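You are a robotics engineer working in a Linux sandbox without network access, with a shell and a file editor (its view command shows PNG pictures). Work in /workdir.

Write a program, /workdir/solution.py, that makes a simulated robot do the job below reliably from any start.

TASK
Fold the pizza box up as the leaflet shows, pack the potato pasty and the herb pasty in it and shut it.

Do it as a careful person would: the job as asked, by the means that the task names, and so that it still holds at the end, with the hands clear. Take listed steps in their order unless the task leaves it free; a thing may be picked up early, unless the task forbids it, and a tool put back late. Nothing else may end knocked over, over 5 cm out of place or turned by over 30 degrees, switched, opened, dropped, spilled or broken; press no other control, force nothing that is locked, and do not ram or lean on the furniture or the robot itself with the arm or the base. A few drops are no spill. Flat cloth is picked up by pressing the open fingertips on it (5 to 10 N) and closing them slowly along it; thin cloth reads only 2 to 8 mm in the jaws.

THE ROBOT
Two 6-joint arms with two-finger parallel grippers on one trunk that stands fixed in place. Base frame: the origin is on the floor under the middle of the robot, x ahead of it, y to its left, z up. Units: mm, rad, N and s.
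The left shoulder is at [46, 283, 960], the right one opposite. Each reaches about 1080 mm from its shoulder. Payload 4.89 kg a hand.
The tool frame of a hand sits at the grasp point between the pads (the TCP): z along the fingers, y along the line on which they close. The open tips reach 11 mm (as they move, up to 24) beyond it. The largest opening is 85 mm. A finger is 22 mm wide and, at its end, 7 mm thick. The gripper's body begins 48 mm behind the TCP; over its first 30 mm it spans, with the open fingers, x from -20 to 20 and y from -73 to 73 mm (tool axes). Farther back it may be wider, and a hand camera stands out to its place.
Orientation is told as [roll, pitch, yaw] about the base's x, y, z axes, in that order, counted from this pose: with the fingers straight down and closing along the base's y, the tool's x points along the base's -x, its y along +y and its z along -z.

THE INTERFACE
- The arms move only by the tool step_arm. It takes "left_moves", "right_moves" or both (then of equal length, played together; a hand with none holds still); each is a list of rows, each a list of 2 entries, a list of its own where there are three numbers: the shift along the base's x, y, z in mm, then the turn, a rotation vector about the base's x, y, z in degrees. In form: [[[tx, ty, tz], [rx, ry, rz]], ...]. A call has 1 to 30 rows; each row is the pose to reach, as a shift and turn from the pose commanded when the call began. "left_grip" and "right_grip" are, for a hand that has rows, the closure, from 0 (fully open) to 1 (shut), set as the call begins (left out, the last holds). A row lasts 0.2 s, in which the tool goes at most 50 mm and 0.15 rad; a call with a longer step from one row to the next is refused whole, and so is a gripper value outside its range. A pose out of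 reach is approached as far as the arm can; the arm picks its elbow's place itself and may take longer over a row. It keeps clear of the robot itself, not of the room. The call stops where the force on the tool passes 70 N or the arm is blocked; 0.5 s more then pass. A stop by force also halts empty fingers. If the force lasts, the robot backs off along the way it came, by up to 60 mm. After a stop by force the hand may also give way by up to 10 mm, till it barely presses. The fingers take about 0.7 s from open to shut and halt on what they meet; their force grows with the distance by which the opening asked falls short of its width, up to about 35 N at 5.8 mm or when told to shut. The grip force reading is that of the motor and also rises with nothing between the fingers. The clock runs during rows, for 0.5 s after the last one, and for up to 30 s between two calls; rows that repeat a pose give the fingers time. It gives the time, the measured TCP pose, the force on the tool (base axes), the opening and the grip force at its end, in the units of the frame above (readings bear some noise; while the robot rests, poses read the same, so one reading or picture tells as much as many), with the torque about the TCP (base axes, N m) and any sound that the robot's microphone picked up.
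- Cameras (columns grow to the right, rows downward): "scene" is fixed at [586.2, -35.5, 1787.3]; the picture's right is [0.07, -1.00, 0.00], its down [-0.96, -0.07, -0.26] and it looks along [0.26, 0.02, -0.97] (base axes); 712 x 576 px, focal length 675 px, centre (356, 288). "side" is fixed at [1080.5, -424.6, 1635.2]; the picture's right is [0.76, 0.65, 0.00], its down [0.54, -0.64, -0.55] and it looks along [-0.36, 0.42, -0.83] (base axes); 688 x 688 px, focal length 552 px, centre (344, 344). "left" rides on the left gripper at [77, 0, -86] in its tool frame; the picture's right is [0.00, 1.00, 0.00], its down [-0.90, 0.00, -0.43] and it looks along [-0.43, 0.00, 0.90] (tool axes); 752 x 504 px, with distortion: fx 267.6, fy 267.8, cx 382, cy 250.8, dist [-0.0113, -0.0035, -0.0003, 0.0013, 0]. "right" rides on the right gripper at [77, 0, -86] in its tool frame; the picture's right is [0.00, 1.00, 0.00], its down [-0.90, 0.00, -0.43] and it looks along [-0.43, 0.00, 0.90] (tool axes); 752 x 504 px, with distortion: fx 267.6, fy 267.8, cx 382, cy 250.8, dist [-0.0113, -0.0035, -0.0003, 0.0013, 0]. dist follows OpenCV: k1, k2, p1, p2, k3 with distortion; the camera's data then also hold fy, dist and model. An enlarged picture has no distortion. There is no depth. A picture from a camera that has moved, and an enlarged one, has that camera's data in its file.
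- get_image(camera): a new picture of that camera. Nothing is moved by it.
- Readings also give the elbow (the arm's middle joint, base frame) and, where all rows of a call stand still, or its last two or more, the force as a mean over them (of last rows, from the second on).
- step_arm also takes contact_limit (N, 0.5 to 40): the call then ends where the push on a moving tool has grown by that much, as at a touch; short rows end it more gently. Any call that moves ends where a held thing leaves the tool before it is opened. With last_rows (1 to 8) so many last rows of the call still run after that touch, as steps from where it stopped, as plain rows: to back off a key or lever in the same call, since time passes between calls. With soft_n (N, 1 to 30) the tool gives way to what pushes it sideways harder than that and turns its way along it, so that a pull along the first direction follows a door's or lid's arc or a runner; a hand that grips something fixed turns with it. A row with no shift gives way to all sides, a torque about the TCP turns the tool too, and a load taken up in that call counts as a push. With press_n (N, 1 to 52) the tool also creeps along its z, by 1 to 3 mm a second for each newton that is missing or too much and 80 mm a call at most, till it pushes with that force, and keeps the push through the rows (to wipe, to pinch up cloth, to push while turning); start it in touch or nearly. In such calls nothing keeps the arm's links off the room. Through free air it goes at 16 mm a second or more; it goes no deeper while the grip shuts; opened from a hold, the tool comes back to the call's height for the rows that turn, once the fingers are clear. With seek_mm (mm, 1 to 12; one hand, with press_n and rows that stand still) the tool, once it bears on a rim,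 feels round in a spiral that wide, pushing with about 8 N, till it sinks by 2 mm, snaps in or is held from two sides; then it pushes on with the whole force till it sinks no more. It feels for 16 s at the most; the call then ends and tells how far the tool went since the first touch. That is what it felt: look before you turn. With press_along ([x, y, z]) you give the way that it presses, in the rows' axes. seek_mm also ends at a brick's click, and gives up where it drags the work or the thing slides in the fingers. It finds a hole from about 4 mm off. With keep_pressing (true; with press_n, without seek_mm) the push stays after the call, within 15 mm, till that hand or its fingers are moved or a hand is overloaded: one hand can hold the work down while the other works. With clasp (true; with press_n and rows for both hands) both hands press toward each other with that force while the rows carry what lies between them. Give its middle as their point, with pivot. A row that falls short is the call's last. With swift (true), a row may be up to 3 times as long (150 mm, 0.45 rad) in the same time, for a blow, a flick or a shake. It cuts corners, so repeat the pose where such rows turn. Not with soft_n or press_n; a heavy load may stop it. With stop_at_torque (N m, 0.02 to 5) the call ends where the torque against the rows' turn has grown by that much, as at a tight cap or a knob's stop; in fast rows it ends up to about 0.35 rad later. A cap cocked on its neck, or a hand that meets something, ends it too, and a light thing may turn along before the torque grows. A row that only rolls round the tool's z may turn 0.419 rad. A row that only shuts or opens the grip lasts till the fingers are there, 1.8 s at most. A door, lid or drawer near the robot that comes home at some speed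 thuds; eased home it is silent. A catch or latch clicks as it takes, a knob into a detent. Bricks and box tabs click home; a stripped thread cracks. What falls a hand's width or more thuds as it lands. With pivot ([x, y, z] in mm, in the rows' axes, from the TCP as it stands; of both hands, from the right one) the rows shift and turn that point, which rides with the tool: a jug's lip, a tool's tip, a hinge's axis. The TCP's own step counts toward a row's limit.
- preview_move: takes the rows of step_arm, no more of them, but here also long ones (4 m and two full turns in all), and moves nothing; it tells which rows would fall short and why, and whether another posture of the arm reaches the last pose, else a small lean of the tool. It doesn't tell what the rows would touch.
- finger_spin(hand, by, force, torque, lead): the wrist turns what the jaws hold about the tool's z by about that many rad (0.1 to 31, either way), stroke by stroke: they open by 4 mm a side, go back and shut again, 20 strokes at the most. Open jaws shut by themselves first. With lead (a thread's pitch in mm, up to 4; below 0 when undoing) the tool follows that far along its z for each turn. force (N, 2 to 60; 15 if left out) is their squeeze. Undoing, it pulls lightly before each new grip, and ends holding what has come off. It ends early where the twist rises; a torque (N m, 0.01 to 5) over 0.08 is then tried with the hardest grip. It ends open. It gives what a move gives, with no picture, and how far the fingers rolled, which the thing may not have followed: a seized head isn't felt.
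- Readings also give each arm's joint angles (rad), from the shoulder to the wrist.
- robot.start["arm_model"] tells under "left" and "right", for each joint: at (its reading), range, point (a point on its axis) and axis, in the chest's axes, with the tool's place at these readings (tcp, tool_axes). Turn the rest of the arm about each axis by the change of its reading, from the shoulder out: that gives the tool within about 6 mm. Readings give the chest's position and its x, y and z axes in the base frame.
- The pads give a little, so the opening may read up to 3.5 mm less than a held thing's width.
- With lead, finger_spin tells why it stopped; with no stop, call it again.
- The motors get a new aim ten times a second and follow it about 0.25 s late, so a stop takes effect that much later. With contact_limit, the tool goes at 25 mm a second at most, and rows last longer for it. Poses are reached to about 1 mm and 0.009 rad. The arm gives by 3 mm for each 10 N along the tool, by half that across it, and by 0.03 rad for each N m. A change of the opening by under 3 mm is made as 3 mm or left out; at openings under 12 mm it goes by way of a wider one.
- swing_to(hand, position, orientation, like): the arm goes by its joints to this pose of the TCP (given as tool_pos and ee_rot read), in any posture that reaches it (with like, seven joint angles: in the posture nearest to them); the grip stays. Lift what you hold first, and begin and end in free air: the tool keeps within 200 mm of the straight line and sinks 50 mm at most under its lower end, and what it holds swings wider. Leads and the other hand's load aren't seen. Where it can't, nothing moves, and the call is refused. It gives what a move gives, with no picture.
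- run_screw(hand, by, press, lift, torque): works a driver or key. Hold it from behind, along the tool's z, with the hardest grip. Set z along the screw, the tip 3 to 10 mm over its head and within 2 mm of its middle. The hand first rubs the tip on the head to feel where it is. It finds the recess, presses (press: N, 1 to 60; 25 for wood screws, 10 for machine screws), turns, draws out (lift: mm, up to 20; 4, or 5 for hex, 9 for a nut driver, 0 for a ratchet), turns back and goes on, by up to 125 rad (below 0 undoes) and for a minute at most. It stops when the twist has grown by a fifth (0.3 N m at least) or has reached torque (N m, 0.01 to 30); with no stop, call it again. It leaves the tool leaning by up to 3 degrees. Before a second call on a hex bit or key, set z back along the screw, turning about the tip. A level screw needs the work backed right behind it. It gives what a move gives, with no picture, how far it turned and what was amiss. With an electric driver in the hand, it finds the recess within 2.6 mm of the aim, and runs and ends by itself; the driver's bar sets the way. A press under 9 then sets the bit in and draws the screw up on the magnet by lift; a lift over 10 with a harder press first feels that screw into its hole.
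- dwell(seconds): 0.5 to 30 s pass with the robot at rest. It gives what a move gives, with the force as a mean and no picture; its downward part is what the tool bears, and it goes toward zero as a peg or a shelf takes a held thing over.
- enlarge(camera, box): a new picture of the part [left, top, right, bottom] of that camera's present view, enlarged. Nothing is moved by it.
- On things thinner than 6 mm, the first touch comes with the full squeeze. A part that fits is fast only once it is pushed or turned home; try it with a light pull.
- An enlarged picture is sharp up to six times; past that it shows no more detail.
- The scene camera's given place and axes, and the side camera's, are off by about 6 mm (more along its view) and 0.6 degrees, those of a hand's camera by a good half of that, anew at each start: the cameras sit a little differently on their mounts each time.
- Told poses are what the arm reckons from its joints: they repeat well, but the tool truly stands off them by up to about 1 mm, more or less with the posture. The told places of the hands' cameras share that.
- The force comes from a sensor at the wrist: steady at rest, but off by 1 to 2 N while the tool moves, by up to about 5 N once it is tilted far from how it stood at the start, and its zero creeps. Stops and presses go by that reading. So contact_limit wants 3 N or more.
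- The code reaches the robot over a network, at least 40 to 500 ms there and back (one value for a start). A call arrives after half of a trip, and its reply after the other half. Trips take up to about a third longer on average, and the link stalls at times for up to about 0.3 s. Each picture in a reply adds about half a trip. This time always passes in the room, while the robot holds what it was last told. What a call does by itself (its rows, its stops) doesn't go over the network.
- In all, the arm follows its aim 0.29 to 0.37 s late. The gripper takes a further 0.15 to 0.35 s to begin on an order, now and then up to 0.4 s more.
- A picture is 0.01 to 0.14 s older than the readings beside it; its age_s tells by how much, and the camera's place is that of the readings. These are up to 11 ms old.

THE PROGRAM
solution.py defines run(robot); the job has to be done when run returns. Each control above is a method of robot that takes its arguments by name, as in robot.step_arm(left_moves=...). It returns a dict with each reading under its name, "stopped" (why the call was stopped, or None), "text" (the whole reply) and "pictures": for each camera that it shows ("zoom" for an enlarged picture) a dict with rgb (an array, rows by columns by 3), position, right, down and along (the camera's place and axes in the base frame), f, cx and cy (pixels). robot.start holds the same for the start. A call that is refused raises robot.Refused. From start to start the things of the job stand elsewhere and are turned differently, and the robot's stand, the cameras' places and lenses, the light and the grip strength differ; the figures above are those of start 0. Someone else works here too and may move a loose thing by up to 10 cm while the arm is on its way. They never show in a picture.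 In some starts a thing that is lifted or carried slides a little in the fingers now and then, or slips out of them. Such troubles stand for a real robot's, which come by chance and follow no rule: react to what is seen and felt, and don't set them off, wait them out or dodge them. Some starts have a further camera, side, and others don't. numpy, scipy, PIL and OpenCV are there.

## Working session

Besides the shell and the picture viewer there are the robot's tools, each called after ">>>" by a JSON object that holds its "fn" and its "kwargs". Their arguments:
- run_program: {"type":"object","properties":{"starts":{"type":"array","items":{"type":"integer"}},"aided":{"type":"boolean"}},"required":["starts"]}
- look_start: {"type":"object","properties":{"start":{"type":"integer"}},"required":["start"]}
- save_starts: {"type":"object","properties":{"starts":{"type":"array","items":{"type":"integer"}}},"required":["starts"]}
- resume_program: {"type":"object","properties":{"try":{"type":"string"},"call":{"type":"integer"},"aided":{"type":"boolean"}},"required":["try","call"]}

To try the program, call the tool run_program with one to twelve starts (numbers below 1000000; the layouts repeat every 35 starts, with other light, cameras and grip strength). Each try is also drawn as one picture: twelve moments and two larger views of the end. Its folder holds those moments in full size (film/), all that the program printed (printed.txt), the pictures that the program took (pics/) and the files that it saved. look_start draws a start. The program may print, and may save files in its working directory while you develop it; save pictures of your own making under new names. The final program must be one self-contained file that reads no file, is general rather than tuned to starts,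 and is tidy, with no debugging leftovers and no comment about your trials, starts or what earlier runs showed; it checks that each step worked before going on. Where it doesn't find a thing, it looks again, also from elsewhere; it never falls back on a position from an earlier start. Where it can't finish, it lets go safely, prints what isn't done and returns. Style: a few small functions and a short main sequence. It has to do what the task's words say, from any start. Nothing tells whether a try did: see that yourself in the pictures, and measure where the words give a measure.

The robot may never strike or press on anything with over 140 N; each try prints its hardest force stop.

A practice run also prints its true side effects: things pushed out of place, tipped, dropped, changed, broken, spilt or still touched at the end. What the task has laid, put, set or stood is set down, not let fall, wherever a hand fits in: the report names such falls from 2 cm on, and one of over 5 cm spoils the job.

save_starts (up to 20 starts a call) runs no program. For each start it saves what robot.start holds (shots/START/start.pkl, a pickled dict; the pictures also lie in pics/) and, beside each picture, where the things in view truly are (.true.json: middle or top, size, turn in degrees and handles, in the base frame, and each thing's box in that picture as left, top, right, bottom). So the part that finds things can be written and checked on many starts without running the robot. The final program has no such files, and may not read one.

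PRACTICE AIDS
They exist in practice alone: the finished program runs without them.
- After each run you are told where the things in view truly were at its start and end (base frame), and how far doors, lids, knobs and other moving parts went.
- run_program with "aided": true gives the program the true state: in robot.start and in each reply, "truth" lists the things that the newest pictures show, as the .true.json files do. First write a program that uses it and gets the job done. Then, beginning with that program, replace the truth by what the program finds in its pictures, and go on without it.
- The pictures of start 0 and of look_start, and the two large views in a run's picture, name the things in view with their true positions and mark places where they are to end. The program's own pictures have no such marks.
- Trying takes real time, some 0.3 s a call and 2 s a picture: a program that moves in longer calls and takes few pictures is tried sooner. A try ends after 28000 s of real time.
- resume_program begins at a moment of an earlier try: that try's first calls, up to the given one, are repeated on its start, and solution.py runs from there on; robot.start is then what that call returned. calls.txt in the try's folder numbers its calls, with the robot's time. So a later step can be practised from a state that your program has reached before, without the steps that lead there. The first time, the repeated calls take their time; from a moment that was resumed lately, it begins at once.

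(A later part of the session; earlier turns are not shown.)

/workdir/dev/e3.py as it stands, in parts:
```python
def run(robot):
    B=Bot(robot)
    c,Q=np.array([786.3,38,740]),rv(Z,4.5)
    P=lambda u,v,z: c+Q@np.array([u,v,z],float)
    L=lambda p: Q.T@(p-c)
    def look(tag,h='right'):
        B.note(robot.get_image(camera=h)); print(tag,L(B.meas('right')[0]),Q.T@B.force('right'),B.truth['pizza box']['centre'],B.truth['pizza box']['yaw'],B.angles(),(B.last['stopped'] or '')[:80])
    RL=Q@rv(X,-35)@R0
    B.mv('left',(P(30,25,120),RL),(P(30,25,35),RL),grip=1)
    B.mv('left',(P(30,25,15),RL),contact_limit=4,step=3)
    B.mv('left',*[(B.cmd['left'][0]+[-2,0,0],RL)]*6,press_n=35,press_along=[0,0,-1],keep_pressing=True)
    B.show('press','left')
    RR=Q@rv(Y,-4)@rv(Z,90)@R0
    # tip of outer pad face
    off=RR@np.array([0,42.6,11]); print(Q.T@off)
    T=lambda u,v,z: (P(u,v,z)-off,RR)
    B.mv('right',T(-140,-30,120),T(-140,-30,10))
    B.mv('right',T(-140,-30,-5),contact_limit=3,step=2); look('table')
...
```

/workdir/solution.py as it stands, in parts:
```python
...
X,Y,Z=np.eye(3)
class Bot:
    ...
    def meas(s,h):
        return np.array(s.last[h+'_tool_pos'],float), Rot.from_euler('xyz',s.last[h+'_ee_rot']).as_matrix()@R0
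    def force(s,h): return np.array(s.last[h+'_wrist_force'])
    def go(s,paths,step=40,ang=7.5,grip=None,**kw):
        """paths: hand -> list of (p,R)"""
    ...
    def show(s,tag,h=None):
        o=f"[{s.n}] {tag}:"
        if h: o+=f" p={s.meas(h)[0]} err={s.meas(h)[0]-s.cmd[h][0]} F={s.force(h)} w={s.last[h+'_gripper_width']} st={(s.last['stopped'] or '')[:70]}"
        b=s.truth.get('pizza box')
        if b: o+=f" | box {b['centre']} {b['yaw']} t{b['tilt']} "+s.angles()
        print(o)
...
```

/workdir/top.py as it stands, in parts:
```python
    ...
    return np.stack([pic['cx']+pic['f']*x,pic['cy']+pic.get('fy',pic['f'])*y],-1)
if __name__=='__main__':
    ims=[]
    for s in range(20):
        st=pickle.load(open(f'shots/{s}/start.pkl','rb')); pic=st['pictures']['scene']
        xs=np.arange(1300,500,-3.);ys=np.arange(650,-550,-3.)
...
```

```bash
cd /workdir
cat > dev/core.py <<'EOF'
import re

import cv2
import numpy as np
from scipy import ndimage, optimize
from scipy.spatial.transform import Rotation

# Gripper, in the tool frame (mm).
DOWN = np.diag([-1.0, 1.0, -1.0])
PAD_HALF_WIDTH, PAD_THICK, TIP_SHUT, FULL_OPEN = 11.0, 7.5, 24.2, 85.0
UP = np.array([0.0, 0.0, 1.0])


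class Trouble(Exception):
    """A step did not work."""


def turn(x=0.0, y=0.0, z=0.0):
    """Rotation matrix of a rotation vector in degrees."""
    return Rotation.from_rotvec([x, y, z], degrees=True).as_matrix()


def turn_between(a, b):
    return Rotation.from_matrix(b @ a.T).as_rotvec(degrees=True)


def attitude(lean_u=0.0, lean_v=0.0, spin=0.0):
    """Fingers down, spun about the vertical, then the wrist leant toward +u and +v."""
    return turn(-lean_v, lean_u) @ turn(z=spin) @ DOWN


def tip_depth(opening):
    """How far the fingertips reach beyond the TCP; the fingers swing on parallel links."""
    return TIP_SHUT - 57.0 + np.sqrt(57.2 ** 2 - (opening / 2 - 5.5) ** 2)


def tip_at(point, rot, toward=(0, 0, 0), opening=0.0):
    """TCP pose that puts the tips' middle, or their outermost edge `toward` a side, at point."""
    side = np.sign(np.round(rot.T @ np.asarray(toward, float), 2))
    offset = [side[0] * PAD_HALF_WIDTH, side[1] * (opening / 2 + PAD_THICK), tip_depth(opening)]
    return np.asarray(point, float) - rot @ offset, rot


def shifted(pose, by):
    return pose[0] + by, pose[1]


def blend(a, b, share):
    return a[0] + share * (b[0] - a[0]), turn(*share * turn_between(a[1], b[1])) @ a[1]


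class Frame:
    """A level frame on the table: origin in the base frame, yaw in degrees."""

    def __init__(self, origin=(0, 0, 0), yaw=0.0):
        self.origin, self.yaw, self.axes = np.array(origin, float), yaw, turn(z=yaw)

    def point(self, local):
        return self.origin + np.asarray(local, float) @ self.axes.T

    def to_base(self, pose):
        return self.point(pose[0]), self.axes @ pose[1]

    def from_base(self, pose):
        return (pose[0] - self.origin) @ self.axes, self.axes.T @ pose[1]


class Cell:
    """The robot, its latest readings and the frame in which the hands are told their poses."""

    def __init__(self, robot):
        self.robot, self.reading, self.frame = robot, robot.start, Frame()
        self.left, self.right = Hand(self, "left"), Hand(self, "right")

    def wait(self, seconds):
        self.reading = self.robot.dwell(seconds=seconds)


class Hand:
    def __init__(self, cell, name):
        self.cell, self.name = cell, name
        self.sync()

    def read(self, key):
        return np.array(self.cell.reading[f"{self.name}_{key}"], float)

    def measured(self):
        return self.read("tool_pos"), Rotation.from_euler("xyz", self.read("ee_rot")).as_matrix() @ DOWN

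    def sync(self):
        """Take the measured pose for the commanded one; right only in free air."""
        self.aim = self.measured()

    @property
    def pose(self):
        return self.cell.frame.from_base(self.measured())

    @property
    def target(self):
        return self.cell.frame.from_base(self.aim)

    @property
    def force(self):
        return self.read("wrist_force") @ self.cell.frame.axes

    def rows(self, poses, step, degrees):
        rows, last = [], self.aim
        for pose in map(self.cell.frame.to_base, poses):
            count = max(np.linalg.norm(pose[0] - last[0]) / step,
                        np.linalg.norm(turn_between(last[1], pose[1])) / degrees, 1)
            count = int(np.ceil(count - 1e-6))
            rows += [blend(last, pose, (k + 1) / count) for k in range(count)]
            last = pose
        return rows

    def move(self, *poses, step=48.0, degrees=8.4, opening=None, **options):
        """Go through the poses; returns why the move was stopped, or None."""
        rows = self.rows(poses, step, degrees)
        if opening is not None:
            options[self.name + "_grip"] = float(np.clip(1 - opening / FULL_OPEN, 0, 1))
        for first in range(0, len(rows), 30):
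            part, start = rows[first:first + 30], self.aim
            options[self.name + "_moves"] = [[(p - start[0]).tolist(), turn_between(start[1], r).tolist()]
                                             for p, r in part]
            self.cell.reading = self.cell.robot.step_arm(**options)
            self.aim = part[-1]
            stopped = self.cell.reading["stopped"]
            if stopped:
                self.sync()
                if "contact_limit" not in options:
                    raise Trouble(f"the {self.name} hand was {stopped}")
                return stopped
        return None

    def travel(self, *poses, opening=None):
        """A quick move through free air."""
        self.move(*[p for pose in poses for p in (pose,)], step=70.0, degrees=16.0, opening=opening, swift=True)

    def shift(self, by, **options):
        return self.move(shifted(self.target, by), **options)

    def feel(self, by, what, limit=3.0, step=2.0):
        """Creep along `by` until the fingers touch something."""
        start = self.aim
        if not self.shift(by, contact_limit=limit, step=step):
            raise Trouble(f"the {self.name} hand did not find {what}")
        way = self.cell.frame.axes @ by / np.linalg.norm(by)
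        self.aim = shifted(start, way * ((self.aim[0] - start[0]) @ way))

    def pin(self, rot, u, v, newtons=40.0):
        """Press the shut fingers on the box's floor and keep them pressing."""
        self.travel(tip_at((u, v, 110), rot), opening=0)
        self.move(tip_at((u, v, 11), rot, -UP))
        self.feel(-16 * UP, "the box's floor", limit=4, step=3)
        self.move(*[shifted(self.target, [-2, 0, 0])] * 6, press_n=newtons, press_along=[0, 0, -1],
                  keep_pressing=True)

    def rise(self, by=110.0):
        """Come straight up from where the hand stands."""
        self.sync()
        self.shift(by * UP)
        self.sync()
EOF
cat > dev/fold.py <<'EOF'


# The blank, in its own frame: origin under the floor's middle, u across, v toward the lid.
CARD = 3.0
SIDE_U, WALL = 81.4, 49.2
EAR_V, END_V = 83.1, 86.6
FRONT_EDGE_V, FLAP_EDGE_V = -190.8, 340.0
CREASE_TIME = 4.0


def on_panel(hinge, outward, angle, radius):
    """Point on the outer face of a panel that is raised by `angle` from lying flat along `outward`."""
    c, s = np.cos(np.radians(angle)), np.sin(np.radians(angle))
    return hinge + radius * (c * outward + s * UP) + CARD / 2 * (s * outward - c * UP)


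def prise_up(hand, hinge, outward, length, angle, squeeze, rot):
    """Press the fingertips against a flat panel's edge, carry it up by friction and let it go."""
    def at(point):
        return tip_at(point, rot, -outward)

    start = on_panel(hinge, outward, 0, length + 7)
    hand.travel(at(start + 90 * UP), opening=0)
    hand.move(at(start + 6 * UP))
    hand.feel(-12 * UP, "the table", step=1.5)
    hand.feel(-14 * outward, "the card's edge", limit=4, step=1.5)
    error = hand.target[0] - at(on_panel(hinge, outward, 0, length))[0]
    dbg('edge', hand, error)
    arc = [at(on_panel(hinge, outward, a, length - squeeze) + error) for a in np.linspace(0, angle, 8)]
    hand.move(arc[0], *arc)
    dbg('prised', hand)
    hand.shift(length * (1 - np.cos(np.radians(angle))) * outward + 14 * outward)
    dbg('let go', hand)
    return error


def fold_side(hand, side):
    """Fold a side wall well past upright, so that it springs back to nearly upright."""
    hinge, outward = np.array([side * SIDE_U, 0, CARD / 2]), np.array([side, 0.0, 0.0])
    rot, below = attitude(), 10.0
    if side > 0:
        prise_up(hand, hinge, outward, WALL, 35, 5.0, rot)
        first = 13
    else:
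        first = 0
        hand.travel(tip_at(on_panel(hinge, outward, 0, WALL + 10) + 90 * UP, rot, -outward), opening=0)
    path = [on_panel(hinge, outward, first, WALL + 8) - below * UP]
    path += [on_panel(hinge, outward, a, WALL - np.interp(a, [40, 80], [5, 0])) - below * UP
             for a in np.linspace(first, 90, 12)]
    poses = [tip_at(p, rot, -outward) for p in path]
    hand.move(poses[0])
    hand.move(*poses[1:], step=8)
    dbg('up', hand)
    over = [tip_at(on_panel(hinge, outward, a, WALL - below) + [0, (a - 90) * 0.6, 0], rot, -outward)
            for a in np.linspace(98, 140, 6)]
    hand.move(*over)
    hand.cell.wait(CREASE_TIME)
    dbg('over', hand)
    hand.move(*over[::-2], shifted(over[0], 12 * outward + 30 * UP), shifted(over[0], 12 * outward + 70 * UP))
    dbg('side done', hand)


def fold_ear(hand, side, end, rot):
    """Sweep an ear round its upright hinge until it nearly lies along the side wall."""
    def at(angle, radius, height=28.0):
        c, s = np.cos(np.radians(angle)), np.sin(np.radians(angle))
        along, behind = np.array([-side * s, end * c, 0]), np.array([side * c, end * s, 0])
        reach = np.abs(behind @ rot[:, :2]) @ [PAD_HALF_WIDTH, PAD_THICK] + CARD / 2
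        return tip_at(np.array([side * SIDE_U, end * EAR_V, height]) + radius * along + reach * behind, rot)

    hand.travel(at(-24, 40, 85), opening=0)
    sweep = [at(a, 38) for a in np.linspace(-10, 165, 13)]
    hand.move(at(-24, 40), *sweep, step=20)
    hand.cell.wait(CREASE_TIME)
    dbg('ear held', hand)
    hand.move(*sweep[:5:-2], at(80, 38, 85), step=30)
    dbg('ear done', hand)
EOF
cat > dev/dbg.py <<'EOF'

np.set_printoptions(precision=1,suppress=True,linewidth=200)
TRUTH={}
def note(r):
    for t in r.get('truth',[]) or []: TRUTH[t['name']]=t
    return {t['name'] for t in r.get('truth',[]) or []}
SH={'left side':'Ls','right side':'Rs','left front ear':'Lfe','right front ear':'Rfe','left back ear':'Lbe','right back ear':'Rbe','front wall':'F','wall top':'T','inner wall':'I','back wall':'B','lid':'lid','left lid wing':'Lw','right lid wing':'Rw','lid flap':'flap'}
def dbg(tag,hand,*more,cam=None):
    c=hand.cell
    seen=note(c.robot.get_image(camera=cam or hand.name))
    b=TRUTH.get('pizza box'); s=''
    if b and 'pizza box' in seen:
        s=f"box {((np.array(b['centre'])-c.frame.origin)@c.frame.axes).round().astype(int)} {b['yaw']:.0f}"+(f" tilt{b['tilt']}" if b['tilt'] else '')
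    s+=' '+' '.join(f"{v}={TRUTH['pizza box '+k]['now']:.0f}" for k,v in SH.items() if 'pizza box '+k in seen and abs(TRUTH['pizza box '+k]['now'])>.9)
    snd=[l for l in c.reading['text'].split('\n') if 'sound' in l or 'heard' in l]
    print(f"{c.reading['t']:.0f}s {tag}: e={hand.pose[0]-hand.target[0]} F={hand.force} w={hand.read('gripper_width')} {s}",*more,*snd)
def true_frame(cell):
    note(cell.robot.get_image(camera='scene'))
    b=TRUTH['pizza box']; a=[TRUTH[k]['axis'] for k in ('pizza box back wall','pizza box lid') if k in TRUTH][0]
    return Frame([b['centre'][0],b['centre'][1],740],(np.degrees(np.arctan2(a[1],a[0]))+b['yaw'])/2)
EOF
cat > mk.sh <<'EOF'
#!/bin/sh
cd /workdir; cat dev/core.py dev/fold.py dev/dbg.py dev/$1.py > solution.py
EOF
chmod +x mk.sh
cat > dev/mock.py <<'EOF'
"""kinematic mock: python3 dev/mock.py x0 y0 [x0 y0 ...]; calls solution.mock_run(robot, frame)"""
import sys,pickle,numpy as np,traceback,importlib.util
from scipy.spatial.transform import Rotation as Rot
from scipy.spatial import cKDTree
R0=np.diag([-1.,1,-1]); ST=pickle.load(open('/workdir/shots/0/start.pkl','rb'))
def rod(a,t):
    K=np.array([[0,-a[2],a[1]],[a[2],0,-a[0]],[-a[1],a[0],0]]); return np.eye(3)+np.sin(t)*K+(1-np.cos(t))*K@K
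class Arm:
    def __init__(s,h):
        m=ST['arm_model'][h]; k=[0,1,3,4,5,6]
        s.q0=np.array(m['at'])[k]; s.P=np.array(m['point'])[k]+[0,0,960]; s.A=np.array(m['axis'])[k]; s.A/=np.linalg.norm(s.A,axis=1)[:,None]
        s.rng=np.array(m['range'])[k]; s.t=np.array(m['tcp'])+[0,0,960]; s.R=Rot.from_matrix(np.array(m['tool_axes']).T).as_matrix(); s.q=s.q0.copy(); s.w=85.
        s.p,s.Q,_,_=s.fk(s.q)
    def fk(s,q):
        R=np.eye(3); t=np.zeros(3); P=[];A=[]
        for i in range(6):
            P.append(R@s.P[i]+t); A.append(R@s.A[i]); r=rod(s.A[i],q[i]-s.q0[i]); t=t+R@(s.P[i]-r@s.P[i]); R=R@r
        return R@s.t+t,R@s.R,np.array(P),np.array(A)
    def ik(s,p,Q):
        q=s.q.copy()
        for _ in range(40):
            t,R,P,A=s.fk(q); e=np.r_[(p-t)/300,Rot.from_matrix(Q@R.T).as_rotvec()]
            if np.abs(e).max()<1e-4: break
            J=np.vstack([np.cross(A,t-P).T/300,A.T]); d=np.linalg.solve(J.T@J+1e-4*np.eye(6),J.T@e); q=np.clip(q+d*min(1,.3/np.abs(d).max()),s.rng[:,0],s.rng[:,1])
        s.q=q; s.p,s.Q=p,Q; return np.abs(e).max()*300
    def spheres(s):
        t,R,P,A=s.fk(s.q); h=s.w/2; d=24.2-57+np.sqrt(57.2**2-(h-5.5)**2); L=[]
        for g in(1,-1):
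            for x in(-7,0,7):
                for z in(4,12): L.append((x,g*(h+3.7),d-z,4))
                for z in(24,34): L.append((x,g*(h+7),d-z,7))
            for k in(0,.5,1):
                for x in(-8,8): L.append((x,g*((h+24)*(1-k)+(55+h/6)*k),(d-52)*(1-k)+(-66-h/2)*k,9))
        L+=[(0,0,-68,20),(0,0,-105,38),(0,0,-140,40),(0,0,-180,42),(0,0,-215,45),(0,0,-255,48),(80,10,-97,20),(80,-10,-97,20),(55,0,-110,14)]
        L=np.array(L,float); S=[np.c_[L[:,:3]@R.T+t,L[:,3]]]
        w2=P[4]; w1=P[3]; ax=A[3]*np.sign(A[3]@(w1-w2))
        for a,b,r in((P[5],w2,45),(w2-A[4]*45,w2+A[4]*45,45),(w2,w1+ax*15,45),(w1,P[2]+ax*((w1-P[2])@ax),42)):
            S.append(np.array([[*(a+(b-a)*k),r] for k in np.linspace(0,1,int(np.linalg.norm(b-a)/25)+2)]))
        return np.vstack(S)
class Robot:
    class Refused(Exception): pass
    def __init__(s): s.a={h:Arm(h) for h in('left','right')}; s.t=0; s.log={}; s.start=s.reply()
    def reply(s,stopped=None):
        r={'t':s.t,'stopped':stopped,'text':'','pictures':{},'arm_model':ST['arm_model'],'chest position':[0,0,960.],'chest axes':np.eye(3).tolist()}
        for h,a in s.a.items():
            r.update({h+'_tool_pos':a.p,h+'_ee_rot':Rot.from_matrix(a.Q@R0.T).as_euler('xyz'),h+'_wrist_force':np.zeros(3),h+'_gripper_width':a.w,h+'_grasp_force':0,h+'_joint angles':np.insert(a.q,2,0)})
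        return r
    def dwell(s,seconds): s.t+=seconds; return s.reply()
    def get_image(s,camera): return s.reply()
    def step_arm(s,**k):
        st=[f for f in traceback.extract_stack() if f.filename.endswith('solution.py')]
        key=f"{st[0].lineno} "+(st[1].name if len(st)>1 else '')+' '+(st[0].line or '')[:46]
        g=s.log.setdefault(key,dict(err=0,elbow=9,lim=9,gap=999,low=999,w2=9,t=0)); t0=s.t; stop=None
        hs=[h for h in s.a if h+'_moves' in k]; base={h:(s.a[h].p,s.a[h].Q) for h in hs}; n=len(k[hs[0]+'_moves']); assert n<=30
        if 'contact_limit' in k: n=max(1,n//2); stop='stopped'
        for i in range(n):
            for h in hs:
                a=s.a[h]
                if h+'_grip' in k: a.w=85*(1-k[h+'_grip'])
                d,r=k[h+'_moves'][i]; p=base[h][0]+d; Q=Rot.from_rotvec(r,degrees=True).as_matrix()@base[h][1]; f=3 if k.get('swift') else 1
                assert np.linalg.norm(p-a.p)<=50*f and Rot.from_matrix(Q@a.Q.T).magnitude()<=.15*f
                g['err']=max(g['err'],a.ik(p,Q)); g['elbow']=min(g['elbow'],a.q[2]); g['w2']=min(g['w2'],abs(np.sin(a.q[4])))
                g['lim']=min(g['lim'],np.minimum(a.q-a.rng[:,0],a.rng[:,1]-a.q)[[0,1,3,4,5]].min())
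            A,B=s.a['left'].spheres(),s.a['right'].spheres()
            g['gap']=min(g['gap'],(np.linalg.norm(A[:,None,:3]-B[None,:,:3],axis=2)-A[:,None,3]-B[None,:,3]).min())
            for h in hs: S=(A if h=='left' else B)[24+12:]; g['low']=min(g['low'],(S[:,2]-S[:,3]).min()-740)
            s.t+=.2
        s.t+=.8; g['t']+=s.t-t0; return s.reply(stop)
if __name__=='__main__':
    sp=importlib.util.spec_from_file_location('solution','/workdir/solution.py'); S=importlib.util.module_from_spec(sp); sp.loader.exec_module(S)
    S.dbg=lambda *a,**k:None; S.check=lambda *a,**k:None
    v=list(map(float,sys.argv[1:])); logs=[]
    for x,y in zip(v[::2],v[1::2]):
        r=Robot(); S.true_frame=lambda c:S.Frame([x,y,740],0); S.mock_run(r); logs.append(r.log)
    for k in logs[0]:
        print(f"{k[:60]:60}",' | '.join((f"ERR{g['err']:.0f} " if g['err']>.5 else '')+f"el{g['elbow']:.2f} lim{g['lim']:.1f} s{g['w2']:.1f} gap{g['gap']:.0f} low{g['low']:.0f}" for g in (l[k] for l in logs)),f"{logs[0][k]['t']:.0f}s")
EOF
cat > dev/t1.py <<'EOF'
def drag(cell,goal):
    h=cell.left; cell.frame=true_frame(cell); rot=attitude()
    h.travel(tip_at((0,0,110),rot,opening=85),opening=85)
    h.move(tip_at((0,0,11),rot,opening=85)); h.feel(-16*UP,'floor',limit=4,step=3)
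    p=h.target; h.move(p,p,p,press_n=10,press_along=[0,0,-1]); h.sync(); p=h.target
    cell.frame=goal
    h.move(p,step=20,degrees=4,press_n=10,press_along=[0,0,-1]); dbg('dragged',h)
    h.rise(150)
def sides(cell):
    L,R=cell.left,cell.right
    L.travel(tip_at((-100,150,150),attitude()))
    R.pin(attitude(0,-35,-90),0,-10); dbg('pin',R)
    fold_side(L,-1)
    fold_side(L,1)
def backears(cell):
    L,R=cell.left,cell.right
    fold_ear(L,1,1,attitude())
    fold_ear(L,-1,1,attitude())
def mock_run(robot):
    cell=Cell(robot); cell.frame=true_frame(cell); L,R=cell.left,cell.right
    L.travel(tip_at((-100,150,150),attitude()))
    R.pin(attitude(0,-35,-90),0,-10)
    fold_side(L,-1)
    fold_side(L,1)
    fold_ear(L,1,1,attitude())
    fold_ear(L,-1,1,attitude())
def run(robot):
    cell=Cell(robot); note(robot.start)
    drag(cell,Frame([690,170,740],0))
    cell.frame=true_frame(cell); print(cell.frame.origin,cell.frame.yaw)
    sides(cell); backears(cell)
EOF
./mk.sh t1; python3 dev/mock.py 670 170 780 190
```

```text
280 travel L.travel(tip_at((-100,150,150),attitude()))       el1.82 lim1.4 s1.0 gap463 low222 | el1.68 lim1.4 s1.0 gap460 low222 1s
281 pin R.pin(attitude(0,-35,-90),0,-10)                     el1.33 lim1.0 s0.9 gap95 low65 | el0.84 lim0.8 s0.8 gap95 low65 7s
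282 fold_side fold_side(L,-1)                                el1.89 lim1.4 s1.0 gap4 low62 | el1.57 lim1.3 s1.0 gap4 low62 10s
283 fold_side fold_side(L,1)                                 el1.08 lim1.0 s1.0 gap-33 low72 | el0.41 lim0.7 s1.0 gap-33 low72 18s
284 fold_ear fold_ear(L,1,1,attitude())                      el1.32 lim1.2 s1.0 gap6 low100 | el0.84 lim0.9 s1.0 gap6 low100 7s
285 fold_ear fold_ear(L,-1,1,attitude())                     el1.75 lim1.4 s1.0 gap14 low100 | el1.40 lim1.2 s1.0 gap14 low100 7s
```

```bash
cd /workdir; sed -i 's/attitude(0,-35,-90),0,-10/attitude(0,-30,90),0,-15/' dev/t1.py
python3 - <<'EOF'
s=open('dev/fold.py').read()
s=s.replace("""    over = [tip_at(on_panel(hinge, outward, a, WALL - below) + [0, (a - 90) * 0.6, 0], rot, -outward)
""","""    over = [tip_at(on_panel(hinge, outward, a, WALL - below) + [0, (a - 90) * 0.9, 0], rot, -outward)
""")
open('dev/fold.py','w').write(s)
EOF
./mk.sh t1; python3 dev/mock.py 670 170 780 190
```

```text
280 travel L.travel(tip_at((-100,150,150),attitude()))       el1.82 lim1.4 s1.0 gap463 low222 | el1.68 lim1.4 s1.0 gap460 low222 1s
281 pin R.pin(attitude(0,-30,90),0,-15)                      el1.30 lim1.0 s0.9 gap125 low53 | el0.79 lim0.8 s0.9 gap125 low53 7s
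282 fold_side fold_side(L,-1)                                el1.90 lim1.4 s1.0 gap15 low62 | el1.59 lim1.3 s1.0 gap15 low62 10s
283 fold_side fold_side(L,1)                                 el1.08 lim1.0 s1.0 gap2 low72 | el0.41 lim0.7 s1.0 gap2 low72 18s
284 fold_ear fold_ear(L,1,1,attitude())                      el1.33 lim1.2 s1.0 gap30 low100 | el0.84 lim0.9 s1.0 gap30 low100 7s
285 fold_ear fold_ear(L,-1,1,attitude())                     el1.75 lim1.4 s1.0 gap30 low100 | el1.40 lim1.2 s1.0 gap30 low100 7s
```

```bash
cd /workdir; python3 - <<'EOF'
s=open('dev/fold.py').read()
s=s.replace("""[0, (a - 90) * 0.9, 0], rot, -outward)
""","""[0, (a - 90) * 0.6, 0],
                   attitude(0, (a - 90) * 0.3), -outward)
""")
open('dev/fold.py','w').write(s)
EOF
./mk.sh t1; python3 dev/mock.py 670 170 780 190 | grep side
```

```text
283 fold_side fold_side(L,-1)                                el1.92 lim1.4 s1.0 gap17 low62 | el1.62 lim1.3 s1.0 gap17 low62 10s
284 fold_side fold_side(L,1)                                 el1.08 lim1.0 s1.0 gap3 low72 | el0.41 lim0.7 s1.0 gap3 low72 18s
```

>>> {"fn": "run_program", "kwargs": {"starts": [0], "aided": true}}

```text
start 0: the program ran to its end; ended at 86 s after 53 calls; force stops 0; side effects: pastybox is still touched; picture: runs/010_start0/film.png
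truly, at the start (base frame, mm): pizza box middle [786.0, 38.0, 741.0], turned 4.0 degrees; potato pasty middle [869.0, -239.0, 763.0], turned -105.0 degrees; pizza box inside top [786.0, 40.0, 743.0], turned 4.0 degrees; herb pasty middle [963.0, -274.0, 763.0], turned -114.0 degrees; pizza box left lid wing middle [673.0, 251.0, 741.0], turned to 0.0 degrees (shut 90.0, open 0.0); pizza box left back ear middle [672.0, 140.0, 741.0], turned to 0.0 degrees (shut 90.0, open 0.0); pizza box lid middle [769.0, 255.0, 741.0], turned to 0.0 degrees (shut 90.0, open 0.0); pizza box back wall middle [778.0, 149.0, 741.0], turned to -0.0 degrees (shut 90.0, open 0.0); pizza box left side middle [680.0, 30.0, 741.0], turned to 0.0 degrees (shut 90.0, open 0.0); pizza box lid flap middle [762.0, 356.0, 741.0], turned to 0.0 degrees (shut 90.0, open 0.0); pizza box left front ear middle [689.0, -82.0, 741.0], turned to -0.0 degrees (shut 90.0, open 0.0); pizza box inner wall middle [799.0, -128.0, 741.0], turned to 0.0 degrees (shut 90.0, open 0.0); pizza box right lid wing middle [865.0, 265.0, 741.0], turned to 0.0 degrees (shut 90.0, open 0.0)
truly, at the end (base frame, mm): pizza box middle [702.0, 149.0, 741.0], turned -2.0 degrees; potato pasty middle [869.0, -239.0, 763.0], turned -105.0 degrees; pizza box inside top [702.0, 151.0, 743.0], turned -2.0 degrees; herb pasty middle [963.0, -274.0, 763.0], turned -114.0 degrees; pizza box left back ear middle [643.0, 234.0, 773.0], turned to 91.5 degrees (shut 90.0, open 0.0); pizza box left side middle [613.0, 153.0, 765.0], turned to 71.7 degrees (shut 90.0, open 0.0); pizza box front wall middle [698.0, 38.0, 742.0], turned to 0.0 degrees (shut 90.0, open 0.0); pizza box right side middle [808.0, 145.0, 741.0], turned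 to 0.0 degrees (shut 90.0, open 0.0); pizza box back wall middle [707.0, 260.0, 741.0], turned to 0.0 degrees (shut 90.0, open 0.0); pizza box wall top middle [696.0, 10.0, 742.0], turned to -0.0 degrees (shut 90.0, open 0.0); pizza box left front ear middle [608.0, 40.0, 765.0], turned to -1.3 degrees (shut 90.0, open 0.0); pizza box right front ear middle [803.0, 32.0, 742.0], turned to 0.0 degrees (shut 90.0, open 0.0); pizza box inner wall middle [695.0, -17.0, 742.0], turned to -0.0 degrees (shut 90.0, open 0.0); pizza box lid middle [711.0, 366.0, 741.0], turned to -0.0 degrees (shut 90.0, open 0.0); pizza box left lid wing middle [615.0, 373.0, 742.0], turned to 0.0 degrees (shut 90.0, open 0.0); pizza box right back ear middle [813.0, 255.0, 742.0], turned to 0.1 degrees (shut 90.0, open 0.0)
truly, parts that move: pizza box left lid wing turns from 90 (shut) to 0 (open) degrees: 0 at the start, 0 to 0 on the way, 0 at the end; pizza box left back ear turns from 90 (shut) to 0 (open) degrees: 0 at the start, -2 to 157.3 on the way, 91.5 at the end; pizza box lid turns from 90 (shut) to 0 (open) degrees: 0 at the start, 0 to 0 on the way, -0 at the end; pizza box back wall turns from 90 (shut) to 0 (open) degrees: -0 at the start, -0 to -0 on the way, 0 at the end; pizza box left side turns from 90 (shut) to 0 (open) degrees: 0 at the start, 0 to 135.4 on the way, 71.7 at the end; pizza box lid flap turns from 90 (shut) to 0 (open) degrees: 0 at the start, 0 to 0 on the way, 0 at the end; pizza box left front ear turns from 90 (shut) to 0 (open) degrees: -0 at the start, -2 to -0 on the way, -1.3 at the end; pizza box inner wall turns from 90 (shut) to 0 (open) degrees: 0 at the start, 0 to 0 on the way, -0 at the end
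10s dragged: e=[ 2.5 -1.2 -0.4] F=[ 2.7 -3.7  8.5] w=86.3 box [ 11 -22   1] -2 
[700. 148. 740.] -2.145305021319265
21s pin: e=[ 1.3 -0.3 -0.8] F=[-7.3 -4.2 40.6] w=0.0 box [0 0 1] -2 
29s up: e=[-1.1 -0.3 -1.2] F=[-4.3  0.3 -0.5] w=0.0 box [2 0 1] -2 Ls=87
35s over: e=[-0.9 -1.6  0.7] F=[-3.5 -2.6  3.7] w=0.0 box [2 0 1] -2 Ls=135 Lfe=-2 Lbe=-2
37s side done: e=[-0.  -0.8 -0.8] F=[ 0.1  0.  -0.5] w=0.0 box [2 0 1] -2 Ls=78 Lfe=-1 Lbe=-1
44s edge: e=[ 0.  -0.4  0.1] F=[0.2 0.2 0.9] w=0.0 box [2 1 1] -2 Ls=78 Lfe=-1 Lbe=-1 [ 1.4 -0.  -1.1]
47s prised: e=[-0.4 -0.2 -0. ] F=[ 0.  -0.2 -0.1] w=0.0 box [2 1 1] -2 Ls=78 Lfe=-1 Lbe=-1
48s let go: e=[-0.5 -0.9 -0.1] F=[-0.2  0.1 -0.5] w=0.0 box [2 1 1] -2 Ls=78 Lfe=-1 Lbe=-1
52s up: e=[-0.1 -1.2 -0.1] F=[ 0.3 -0.3  0.3] w=0.0 box [2 1 1] -2 Ls=78 Lfe=-1 Lbe=-1
59s over: e=[-0.1 -0.8  0.1] F=[-0.2 -0.5  0.4] w=0.0 box [2 1 1] -2 Ls=78 Lfe=-1 Lbe=-1
61s side done: e=[-0.2 -0.8  0.2] F=[-0.   0.2 -0.6] w=0.0 box [2 1 1] -2 Ls=78 Lfe=-1 Lbe=-1
71s ear held: e=[-0.2 -0.7 -0.1] F=[-0.5 -0.1 -0.2] w=0.0 box [2 1 1] -2 Ls=78 Lfe=-1 Lbe=-1
73s ear done: e=[-0.7 -0.9 -0.4] F=[ 0.1 -0.2 -0.3] w=0.0 box [2 1 1] -2 Ls=78 Lfe=-1 Lbe=-1
83s ear held: e=[-0.1 -0.9 -0.2] F=[0.7 0.2 0.1] w=0.0 box [2 1 1] -2 Ls=72 Lfe=-1 Lbe=157
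85s ear done: e=[-0.4 -0.6 -0. ] F=[-0.   0.2 -0.6] w=0.0 box [2 1 1] -2 Ls=72 Lfe=-1 Lbe=92
```

```bash
cd /workdir
awk '{printf "%s:%s:%s ",$1,$2,substr($4,1,4)}' runs/010_start0/calls.txt
cat > dev/t2.py <<'EOF'
def run(robot):
    cell=Cell(robot); cell.frame=Frame([702,148.5,740],-2.1); h=cell.left
    out=np.array([1.,0,0]); hinge=np.array([SIDE_U,0,1.5])
    for name,rot,op,off in (('narrow',attitude(),0,None),('pad',attitude(4,0,-90),85,1)):
        def at(p):
            if off is None: return tip_at(p,rot,-out)
            return p-rot@np.array([0,42.6*np.sign(rot[:,1]@out),11.2]),rot
        s=on_panel(hinge,out,0,WALL+7)
        h.travel(at(s+70*UP),opening=op); h.move(at(s+6*UP)); h.feel(-12*UP,'t',step=1.5); h.feel(-14*out,'e',limit=4,step=1.5)
        err=h.target[0]-at(on_panel(hinge,out,0,WALL))[0]; p0=at(on_panel(hinge,out,0,WALL))[0]; print(name,err)
        for a,q in ((0,2),(0,3.5),(0,5),(3,5),(6,5),(10,5),(15,5),(20,5),(27,5)):
            h.move(at(on_panel(hinge,out,a,WALL-q)+err)); print(a,q,h.pose[0]-p0,h.force)
        dbg('end',h)
        h.shift(15*out)
        h.rise(60)
EOF
./mk.sh t2
```

```text
1:0.1:get_ 2:3.0:step 3:4.3:step 4:6.2:step 5:7.5:step 6:10.0:step 7:10.1:get_ 8:11.7:step 9:11.8:get_ 10:13.4:step 11:15.7:step 12:16.9:step 13:18.6:step 14:20.6:step 15:20.7:get_ 16:23.9:step 17:25.2:step 18:28.6:step 19:28.7:get_ 20:30.7:step 21:35.3:dwel 22:35.4:get_ 23:37.2:step 24:37.3:get_ 25:38.9:step 26:40.1:step 27:42.1:step 28:44.0:step 29:44.1:get_ 30:46.7:step 31:46.8:get_ 32:47.8:step 33:47.9:get_ 34:48.9:step 35:52.3:step 36:52.4:get_ 37:54.4:step 38:59.0:dwel 39:59.1:get_ 40:60.9:step 41:61.0:get_ 42:62.3:step 43:66.4:step 44:71.0:dwel 45:71.1:get_ 46:73.1:step 47:73.2:get_ 48:74.7:step 49:78.6:step 50:83.2:dwel 51:83.3:get_ 52:85.3:step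 53:85.4:get_ 
```

>>> {"fn": "resume_program", "kwargs": {"try": "010_start0", "call": 23, "aided": true}}

```text
start 0: the program ran to its end; ended at 74 s after 32 calls; force stops 0; side effects: pastybox is still touched; picture: runs/011_start0/film.png
truly, at the start (base frame, mm): pizza box middle [786.0, 38.0, 741.0], turned 4.0 degrees; potato pasty middle [869.0, -239.0, 763.0], turned -105.0 degrees; pizza box inside top [786.0, 40.0, 743.0], turned 4.0 degrees; herb pasty middle [963.0, -274.0, 763.0], turned -114.0 degrees; pizza box left lid wing middle [673.0, 251.0, 741.0], turned to 0.0 degrees (shut 90.0, open 0.0); pizza box left back ear middle [672.0, 140.0, 741.0], turned to 0.0 degrees (shut 90.0, open 0.0); pizza box lid middle [769.0, 255.0, 741.0], turned to 0.0 degrees (shut 90.0, open 0.0); pizza box back wall middle [778.0, 149.0, 741.0], turned to -0.0 degrees (shut 90.0, open 0.0); pizza box left side middle [680.0, 30.0, 741.0], turned to 0.0 degrees (shut 90.0, open 0.0); pizza box lid flap middle [762.0, 356.0, 741.0], turned to 0.0 degrees (shut 90.0, open 0.0); pizza box left front ear middle [689.0, -82.0, 741.0], turned to -0.0 degrees (shut 90.0, open 0.0); pizza box inner wall middle [799.0, -128.0, 741.0], turned to 0.0 degrees (shut 90.0, open 0.0); pizza box right lid wing middle [865.0, 265.0, 741.0], turned to 0.0 degrees (shut 90.0, open 0.0)
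truly, at the end (base frame, mm): pizza box middle [701.0, 150.0, 741.0], turned -2.0 degrees; potato pasty middle [869.0, -239.0, 763.0], turned -105.0 degrees; pizza box inside top [701.0, 151.0, 743.0], turned -2.0 degrees; herb pasty middle [963.0, -274.0, 763.0], turned -114.0 degrees; pizza box left side middle [614.0, 153.0, 766.0], turned to 78.1 degrees (shut 90.0, open 0.0); pizza box right side middle [807.0, 146.0, 747.0], turned to 11.8 degrees (shut 90.0, open 0.0); pizza box front wall middle [697.0, 38.0, 742.0], turned to 0.0 degrees (shut 90.0, open 0.0); pizza box wall top middle [696.0, 10.0, 742.0], turned to -0.0 degrees (shut 90.0, open 0.0); pizza box left front ear middle [610.0, 40.0, 765.0], turned to -1.3 degrees (shut 90.0, open 0.0); pizza box back wall middle [705.0, 261.0, 742.0], turned to 0.0 degrees (shut 90.0, open 0.0); pizza box right back ear middle [810.0, 256.0, 747.0], turned to 0.1 degrees (shut 90.0, open 0.0); pizza box right front ear middle [802.0, 33.0, 747.0], turned to 0.0 degrees (shut 90.0, open 0.0); pizza box inner wall middle [695.0, -17.0, 742.0], turned to -0.0 degrees (shut 90.0, open 0.0); pizza box left back ear middle [618.0, 263.0, 765.0], turned to -1.3 degrees (shut 90.0, open 0.0); pizza box lid middle [709.0, 367.0, 742.0], turned to -0.0 degrees (shut 90.0, open 0.0); pizza box right lid wing middle [805.0, 366.0, 742.0], turned to 0.0 degrees (shut 90.0, open 0.0)
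truly, parts that move: pizza box left lid wing turns from 90 (shut) to 0 (open) degrees: 0 at the start, 0 to 0 on the way, 0 at the end; pizza box left back ear turns from 90 (shut) to 0 (open) degrees: 0 at the start, -2 to 0 on the way, -1.3 at the end; pizza box lid turns from 90 (shut) to 0 (open) degrees: 0 at the start, 0 to 0 on the way, -0 at the end; pizza box back wall turns from 90 (shut) to 0 (open) degrees: -0 at the start, -0 to -0 on the way, 0 at the end; pizza box left side turns from 90 (shut) to 0 (open) degrees: 0 at the start, 0 to 135.4 on the way, 78.1 at the end; pizza box lid flap turns from 90 (shut) to 0 (open) degrees: 0 at the start, 0 to 0 on the way, 0 at the end; pizza box left front ear turns from 90 (shut) to 0 (open) degrees: -0 at the start, -2 to -0 on the way, -1.3 at the end; pizza box inner wall turns from 90 (shut) to 0 (open) degrees: 0 at the start, 0 to 0 on the way, -0 at the end
narrow [-1.  -0.  -1.1]
0 2 [-1.4  0.2 -0.8] [7.7 0.1 0. ]
0 3.5 [-1.6  0.3 -0.1] [11.6  0.1  0.2]
0 5 [-1.7  0.3  0.3] [14.1  0.1 -0.2]
3 5 [-2.   0.5  2.6] [14.   0.2 -1.4]
6 5 [-2.1  0.4  4.6] [13.5 -0.2 -1.5]
10 5 [-2.6  0.7  7.5] [13.2 -0.2 -1.7]
15 5 [-3.2  0.8 10.5] [12.1 -0.1 -2.3]
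20 5 [-4.2  0.5 14.6] [13.1 -0.  -1.5]
27 5 [-6.5  0.7 20.6] [11.7  0.3 -0.2]
53s end: e=[3.6 0.7 1.5] F=[11.7  0.3 -0.2] w=0.0 box [-1  0  1] -2 Ls=78 Rs=26 Lfe=-1 Lbe=-1
pad [-2.1 -0.  -1.5]
0 2 [-2.6 -0.7 -1.2] [4.7 0.1 0. ]
0 3.5 [-3.  -0.7 -0.4] [ 7.7 -0.3  0.1]
0 5 [-3.2 -0.4  0.2] [13.8 -1.8  1.2]
3 5 [-3.6 -0.4  1.9] [11.1 -0.3  0.8]
6 5 [-4.  -0.4  3.9] [10.4 -1.9  0.4]
10 5 [-4.7 -0.2  6.5] [10.4  0.6 -0.4]
15 5 [-5.7 -0.4 10.5] [ 8.5  0.3 -1.5]
20 5 [-7.1 -0.4 13.5] [ 8.4  0.6 -1.5]
27 5 [-9.9 -0.2 18.6] [ 8.2 -1.4 -0.9]
71s end: e=[ 1.3 -0.2 -0.1] F=[ 8.2 -1.4 -0.9] w=85.7 box [-1  0  1] -2 Ls=78 Rs=33 Lfe=-1 Lbe=-1
```

```bash
cd /workdir
python3 - <<'EOF'
s=open('dev/fold.py').read()
a=s.index('def prise_up'); b=s.index('def fold_side')
s=s[:a]+'''def prise_up(hand, hinge, outward, length, angle, squeeze, rot):
    """Press the fingertips against a flat panel's edge, carry it up by friction and let it go."""
    def at(point):
        return tip_at(point, rot, -outward)

    start = on_panel(hinge, outward, 0, length + 6)
    for attempt in range(4):
        hand.travel(at(start + 70 * UP), opening=0)
        hand.move(at(start + 5 * UP))
        free = hand.force
        hand.feel(-12 * UP, "the table", step=1.5)
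        hand.feel(-14 * outward, "the card's edge", limit=4, step=1.5)
        error = hand.target[0] - at(on_panel(hinge, outward, 0, length))[0]
        hand.shift(-squeeze * outward - UP, step=1.5)
        dbg('squeezed', hand, error, pic=False)
        angles = np.linspace(0, 1, 15)[1:] ** 1.5 * angle
        hand.move(*[at(on_panel(hinge, outward, a, length - squeeze) + error) for a in angles])
        carried = np.linalg.norm(hand.force - free) > 2.0
        dbg('prised', hand, carried)
        hand.shift(length * (1 - np.cos(np.radians(angle))) * outward + 14 * outward)
        if carried:
            return
    raise Trouble("a panel would not come up from the table")


'''+s[b:]
s+='''

def raise_front(hand):
    """Stand the front wall up, roll the inner wall over the ears and squeeze its tabs into the slots."""
    hinge, outward = np.array([0, -END_V, CARD / 2]), np.array([0.0, -1.0, 0.0])
    prise_up(hand, hinge, outward, -FRONT_EDGE_V - END_V, 55, 4.0, attitude())
    dbg('let go', hand)
    gap, rot = 38.0, attitude(0, -40)

    def lead(point, rot):
        """Pose that puts the tip of the leading finger's pad at the point."""
        return np.asarray(point, float) - rot @ [0, gap / 2, tip_depth(gap)], rot

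    hand.move(lead((0, -215, 60), rot), lead((0, -215, 38), rot), opening=gap)
    path = [lead(on_panel(hinge, outward, a, 80) + [0, -5, 0], rot) for a in np.linspace(28, 90, 6)]
    hand.move(*path, step=15)
    dbg('front up', hand)
    outer_face = -END_V - CARD / 2

    def straddle(lean, height, gap):
        """Pose with the tip of the trailing finger's pad on the front wall's outer face."""
        rot = attitude(0, -lean)
        return np.array([0, outer_face, height]) - rot @ [0, -gap / 2, tip_depth(gap)], rot

    for lean, height in ((40, 44), (35, 32), (28, 20), (20, 12)):
        hand.move(straddle(lean, height, gap), step=6, degrees=3)
        dbg(f'roll {lean}', hand)
    for lean, height, gap in ((14, 11, 32), (9, 10, 26), (4, 10, 20), (0, 10, 14), (0, 10, 8)):
        hand.move(*[straddle(lean, height, gap)] * 3, opening=gap)
        dbg(f'clamp {gap}', hand, hand.read('grasp_force'))
    hand.move(*[hand.target] * 3, opening=25)
    hand.rise(90)
    dbg('front done', hand)
'''
open('dev/fold.py','w').write(s)
s=open('dev/dbg.py').read()
s=s.replace("def dbg(tag,hand,*more,cam=None):","def dbg(tag,hand,*more,cam=None,pic=True):").replace("seen=note(c.robot.get_image(camera=cam or hand.name))","seen=note(c.robot.get_image(camera=cam or hand.name)) if pic else set()")
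open('dev/dbg.py','w').write(s)
EOF
cat > dev/t2.py <<'EOF'
def mock_run(robot):
    cell=Cell(robot); cell.frame=true_frame(cell); L,R=cell.left,cell.right
    L.pin(attitude(0,28,0),0,-10)
    fold_ear(R,1,-1,attitude(-5,-15))
    fold_ear(R,-1,-1,attitude(-5,-15))
    L.rise(); L.pin(attitude(0,28,0),0,20)
    raise_front(R)
def run(robot):
    cell=Cell(robot); cell.frame=Frame([702,148.5,740],-2.1); L,R=cell.left,cell.right
    fold_side(L,1)
    fold_ear(L,1,1,attitude())
    fold_ear(L,-1,1,attitude())
    R.rise(100); R.travel(tip_at((-30,-170,140),attitude(-5,-15)))
    L.pin(attitude(0,28,0),0,20)
    fold_ear(R,1,-1,attitude(-5,-15))
    fold_ear(R,-1,-1,attitude(-5,-15))
    dbg('ears',R,cam='side')
EOF
./mk.sh t2; sed -i 's/s.a\[h\].p,s.a\[h\].Q) for h in hs}/s.a[h].p,s.a[h].Q) for h in hs}/; s/h+._wrist_force.:np.zeros(3)/h+"_wrist_force":np.random.randn(3)*30/' dev/mock.py; python3 dev/mock.py 670 170 780 190
```

```text
301 pin L.pin(attitude(0,28,0),0,-10)                        el1.75 lim1.3 s0.9 gap435 low68 | el1.38 lim1.1 s0.9 gap444 low68 6s
302 fold_ear fold_ear(R,1,-1,attitude(-5,-15))               el1.06 lim1.0 s1.0 gap13 low97 | el0.22 lim0.6 s1.0 gap13 low97 8s
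303 fold_ear fold_ear(R,-1,-1,attitude(-5,-15))              el1.45 lim1.2 s1.0 gap23 low97 | el1.01 lim1.0 s1.0 gap23 low97 7s
304 rise L.rise(); L.pin(attitude(0,28,0),0,20)              el1.74 lim1.3 s0.9 gap42 low105 | el1.38 lim1.2 s0.9 gap42 low105 1s
304 pin L.rise(); L.pin(attitude(0,28,0),0,20)               el1.76 lim1.3 s0.9 gap73 low68 | el1.40 lim1.1 s0.9 gap73 low68 6s
305 raise_front raise_front(R)                               el1.10 lim1.0 s0.8 gap15 low70 | el0.47 lim0.7 s0.8 gap15 low70 34s
```

```bash
cd /workdir; sed -i "s/L.pin(attitude(0,28,0),0,20)/L.pin(attitude(0,28,0),0,5)/; s/    dbg('ears',R,cam='side')/    dbg('ears',R,cam='side'); raise_front(R); dbg('x',R,cam='side')/" dev/t2.py; ./mk.sh t2
```

```text
(no output)
```

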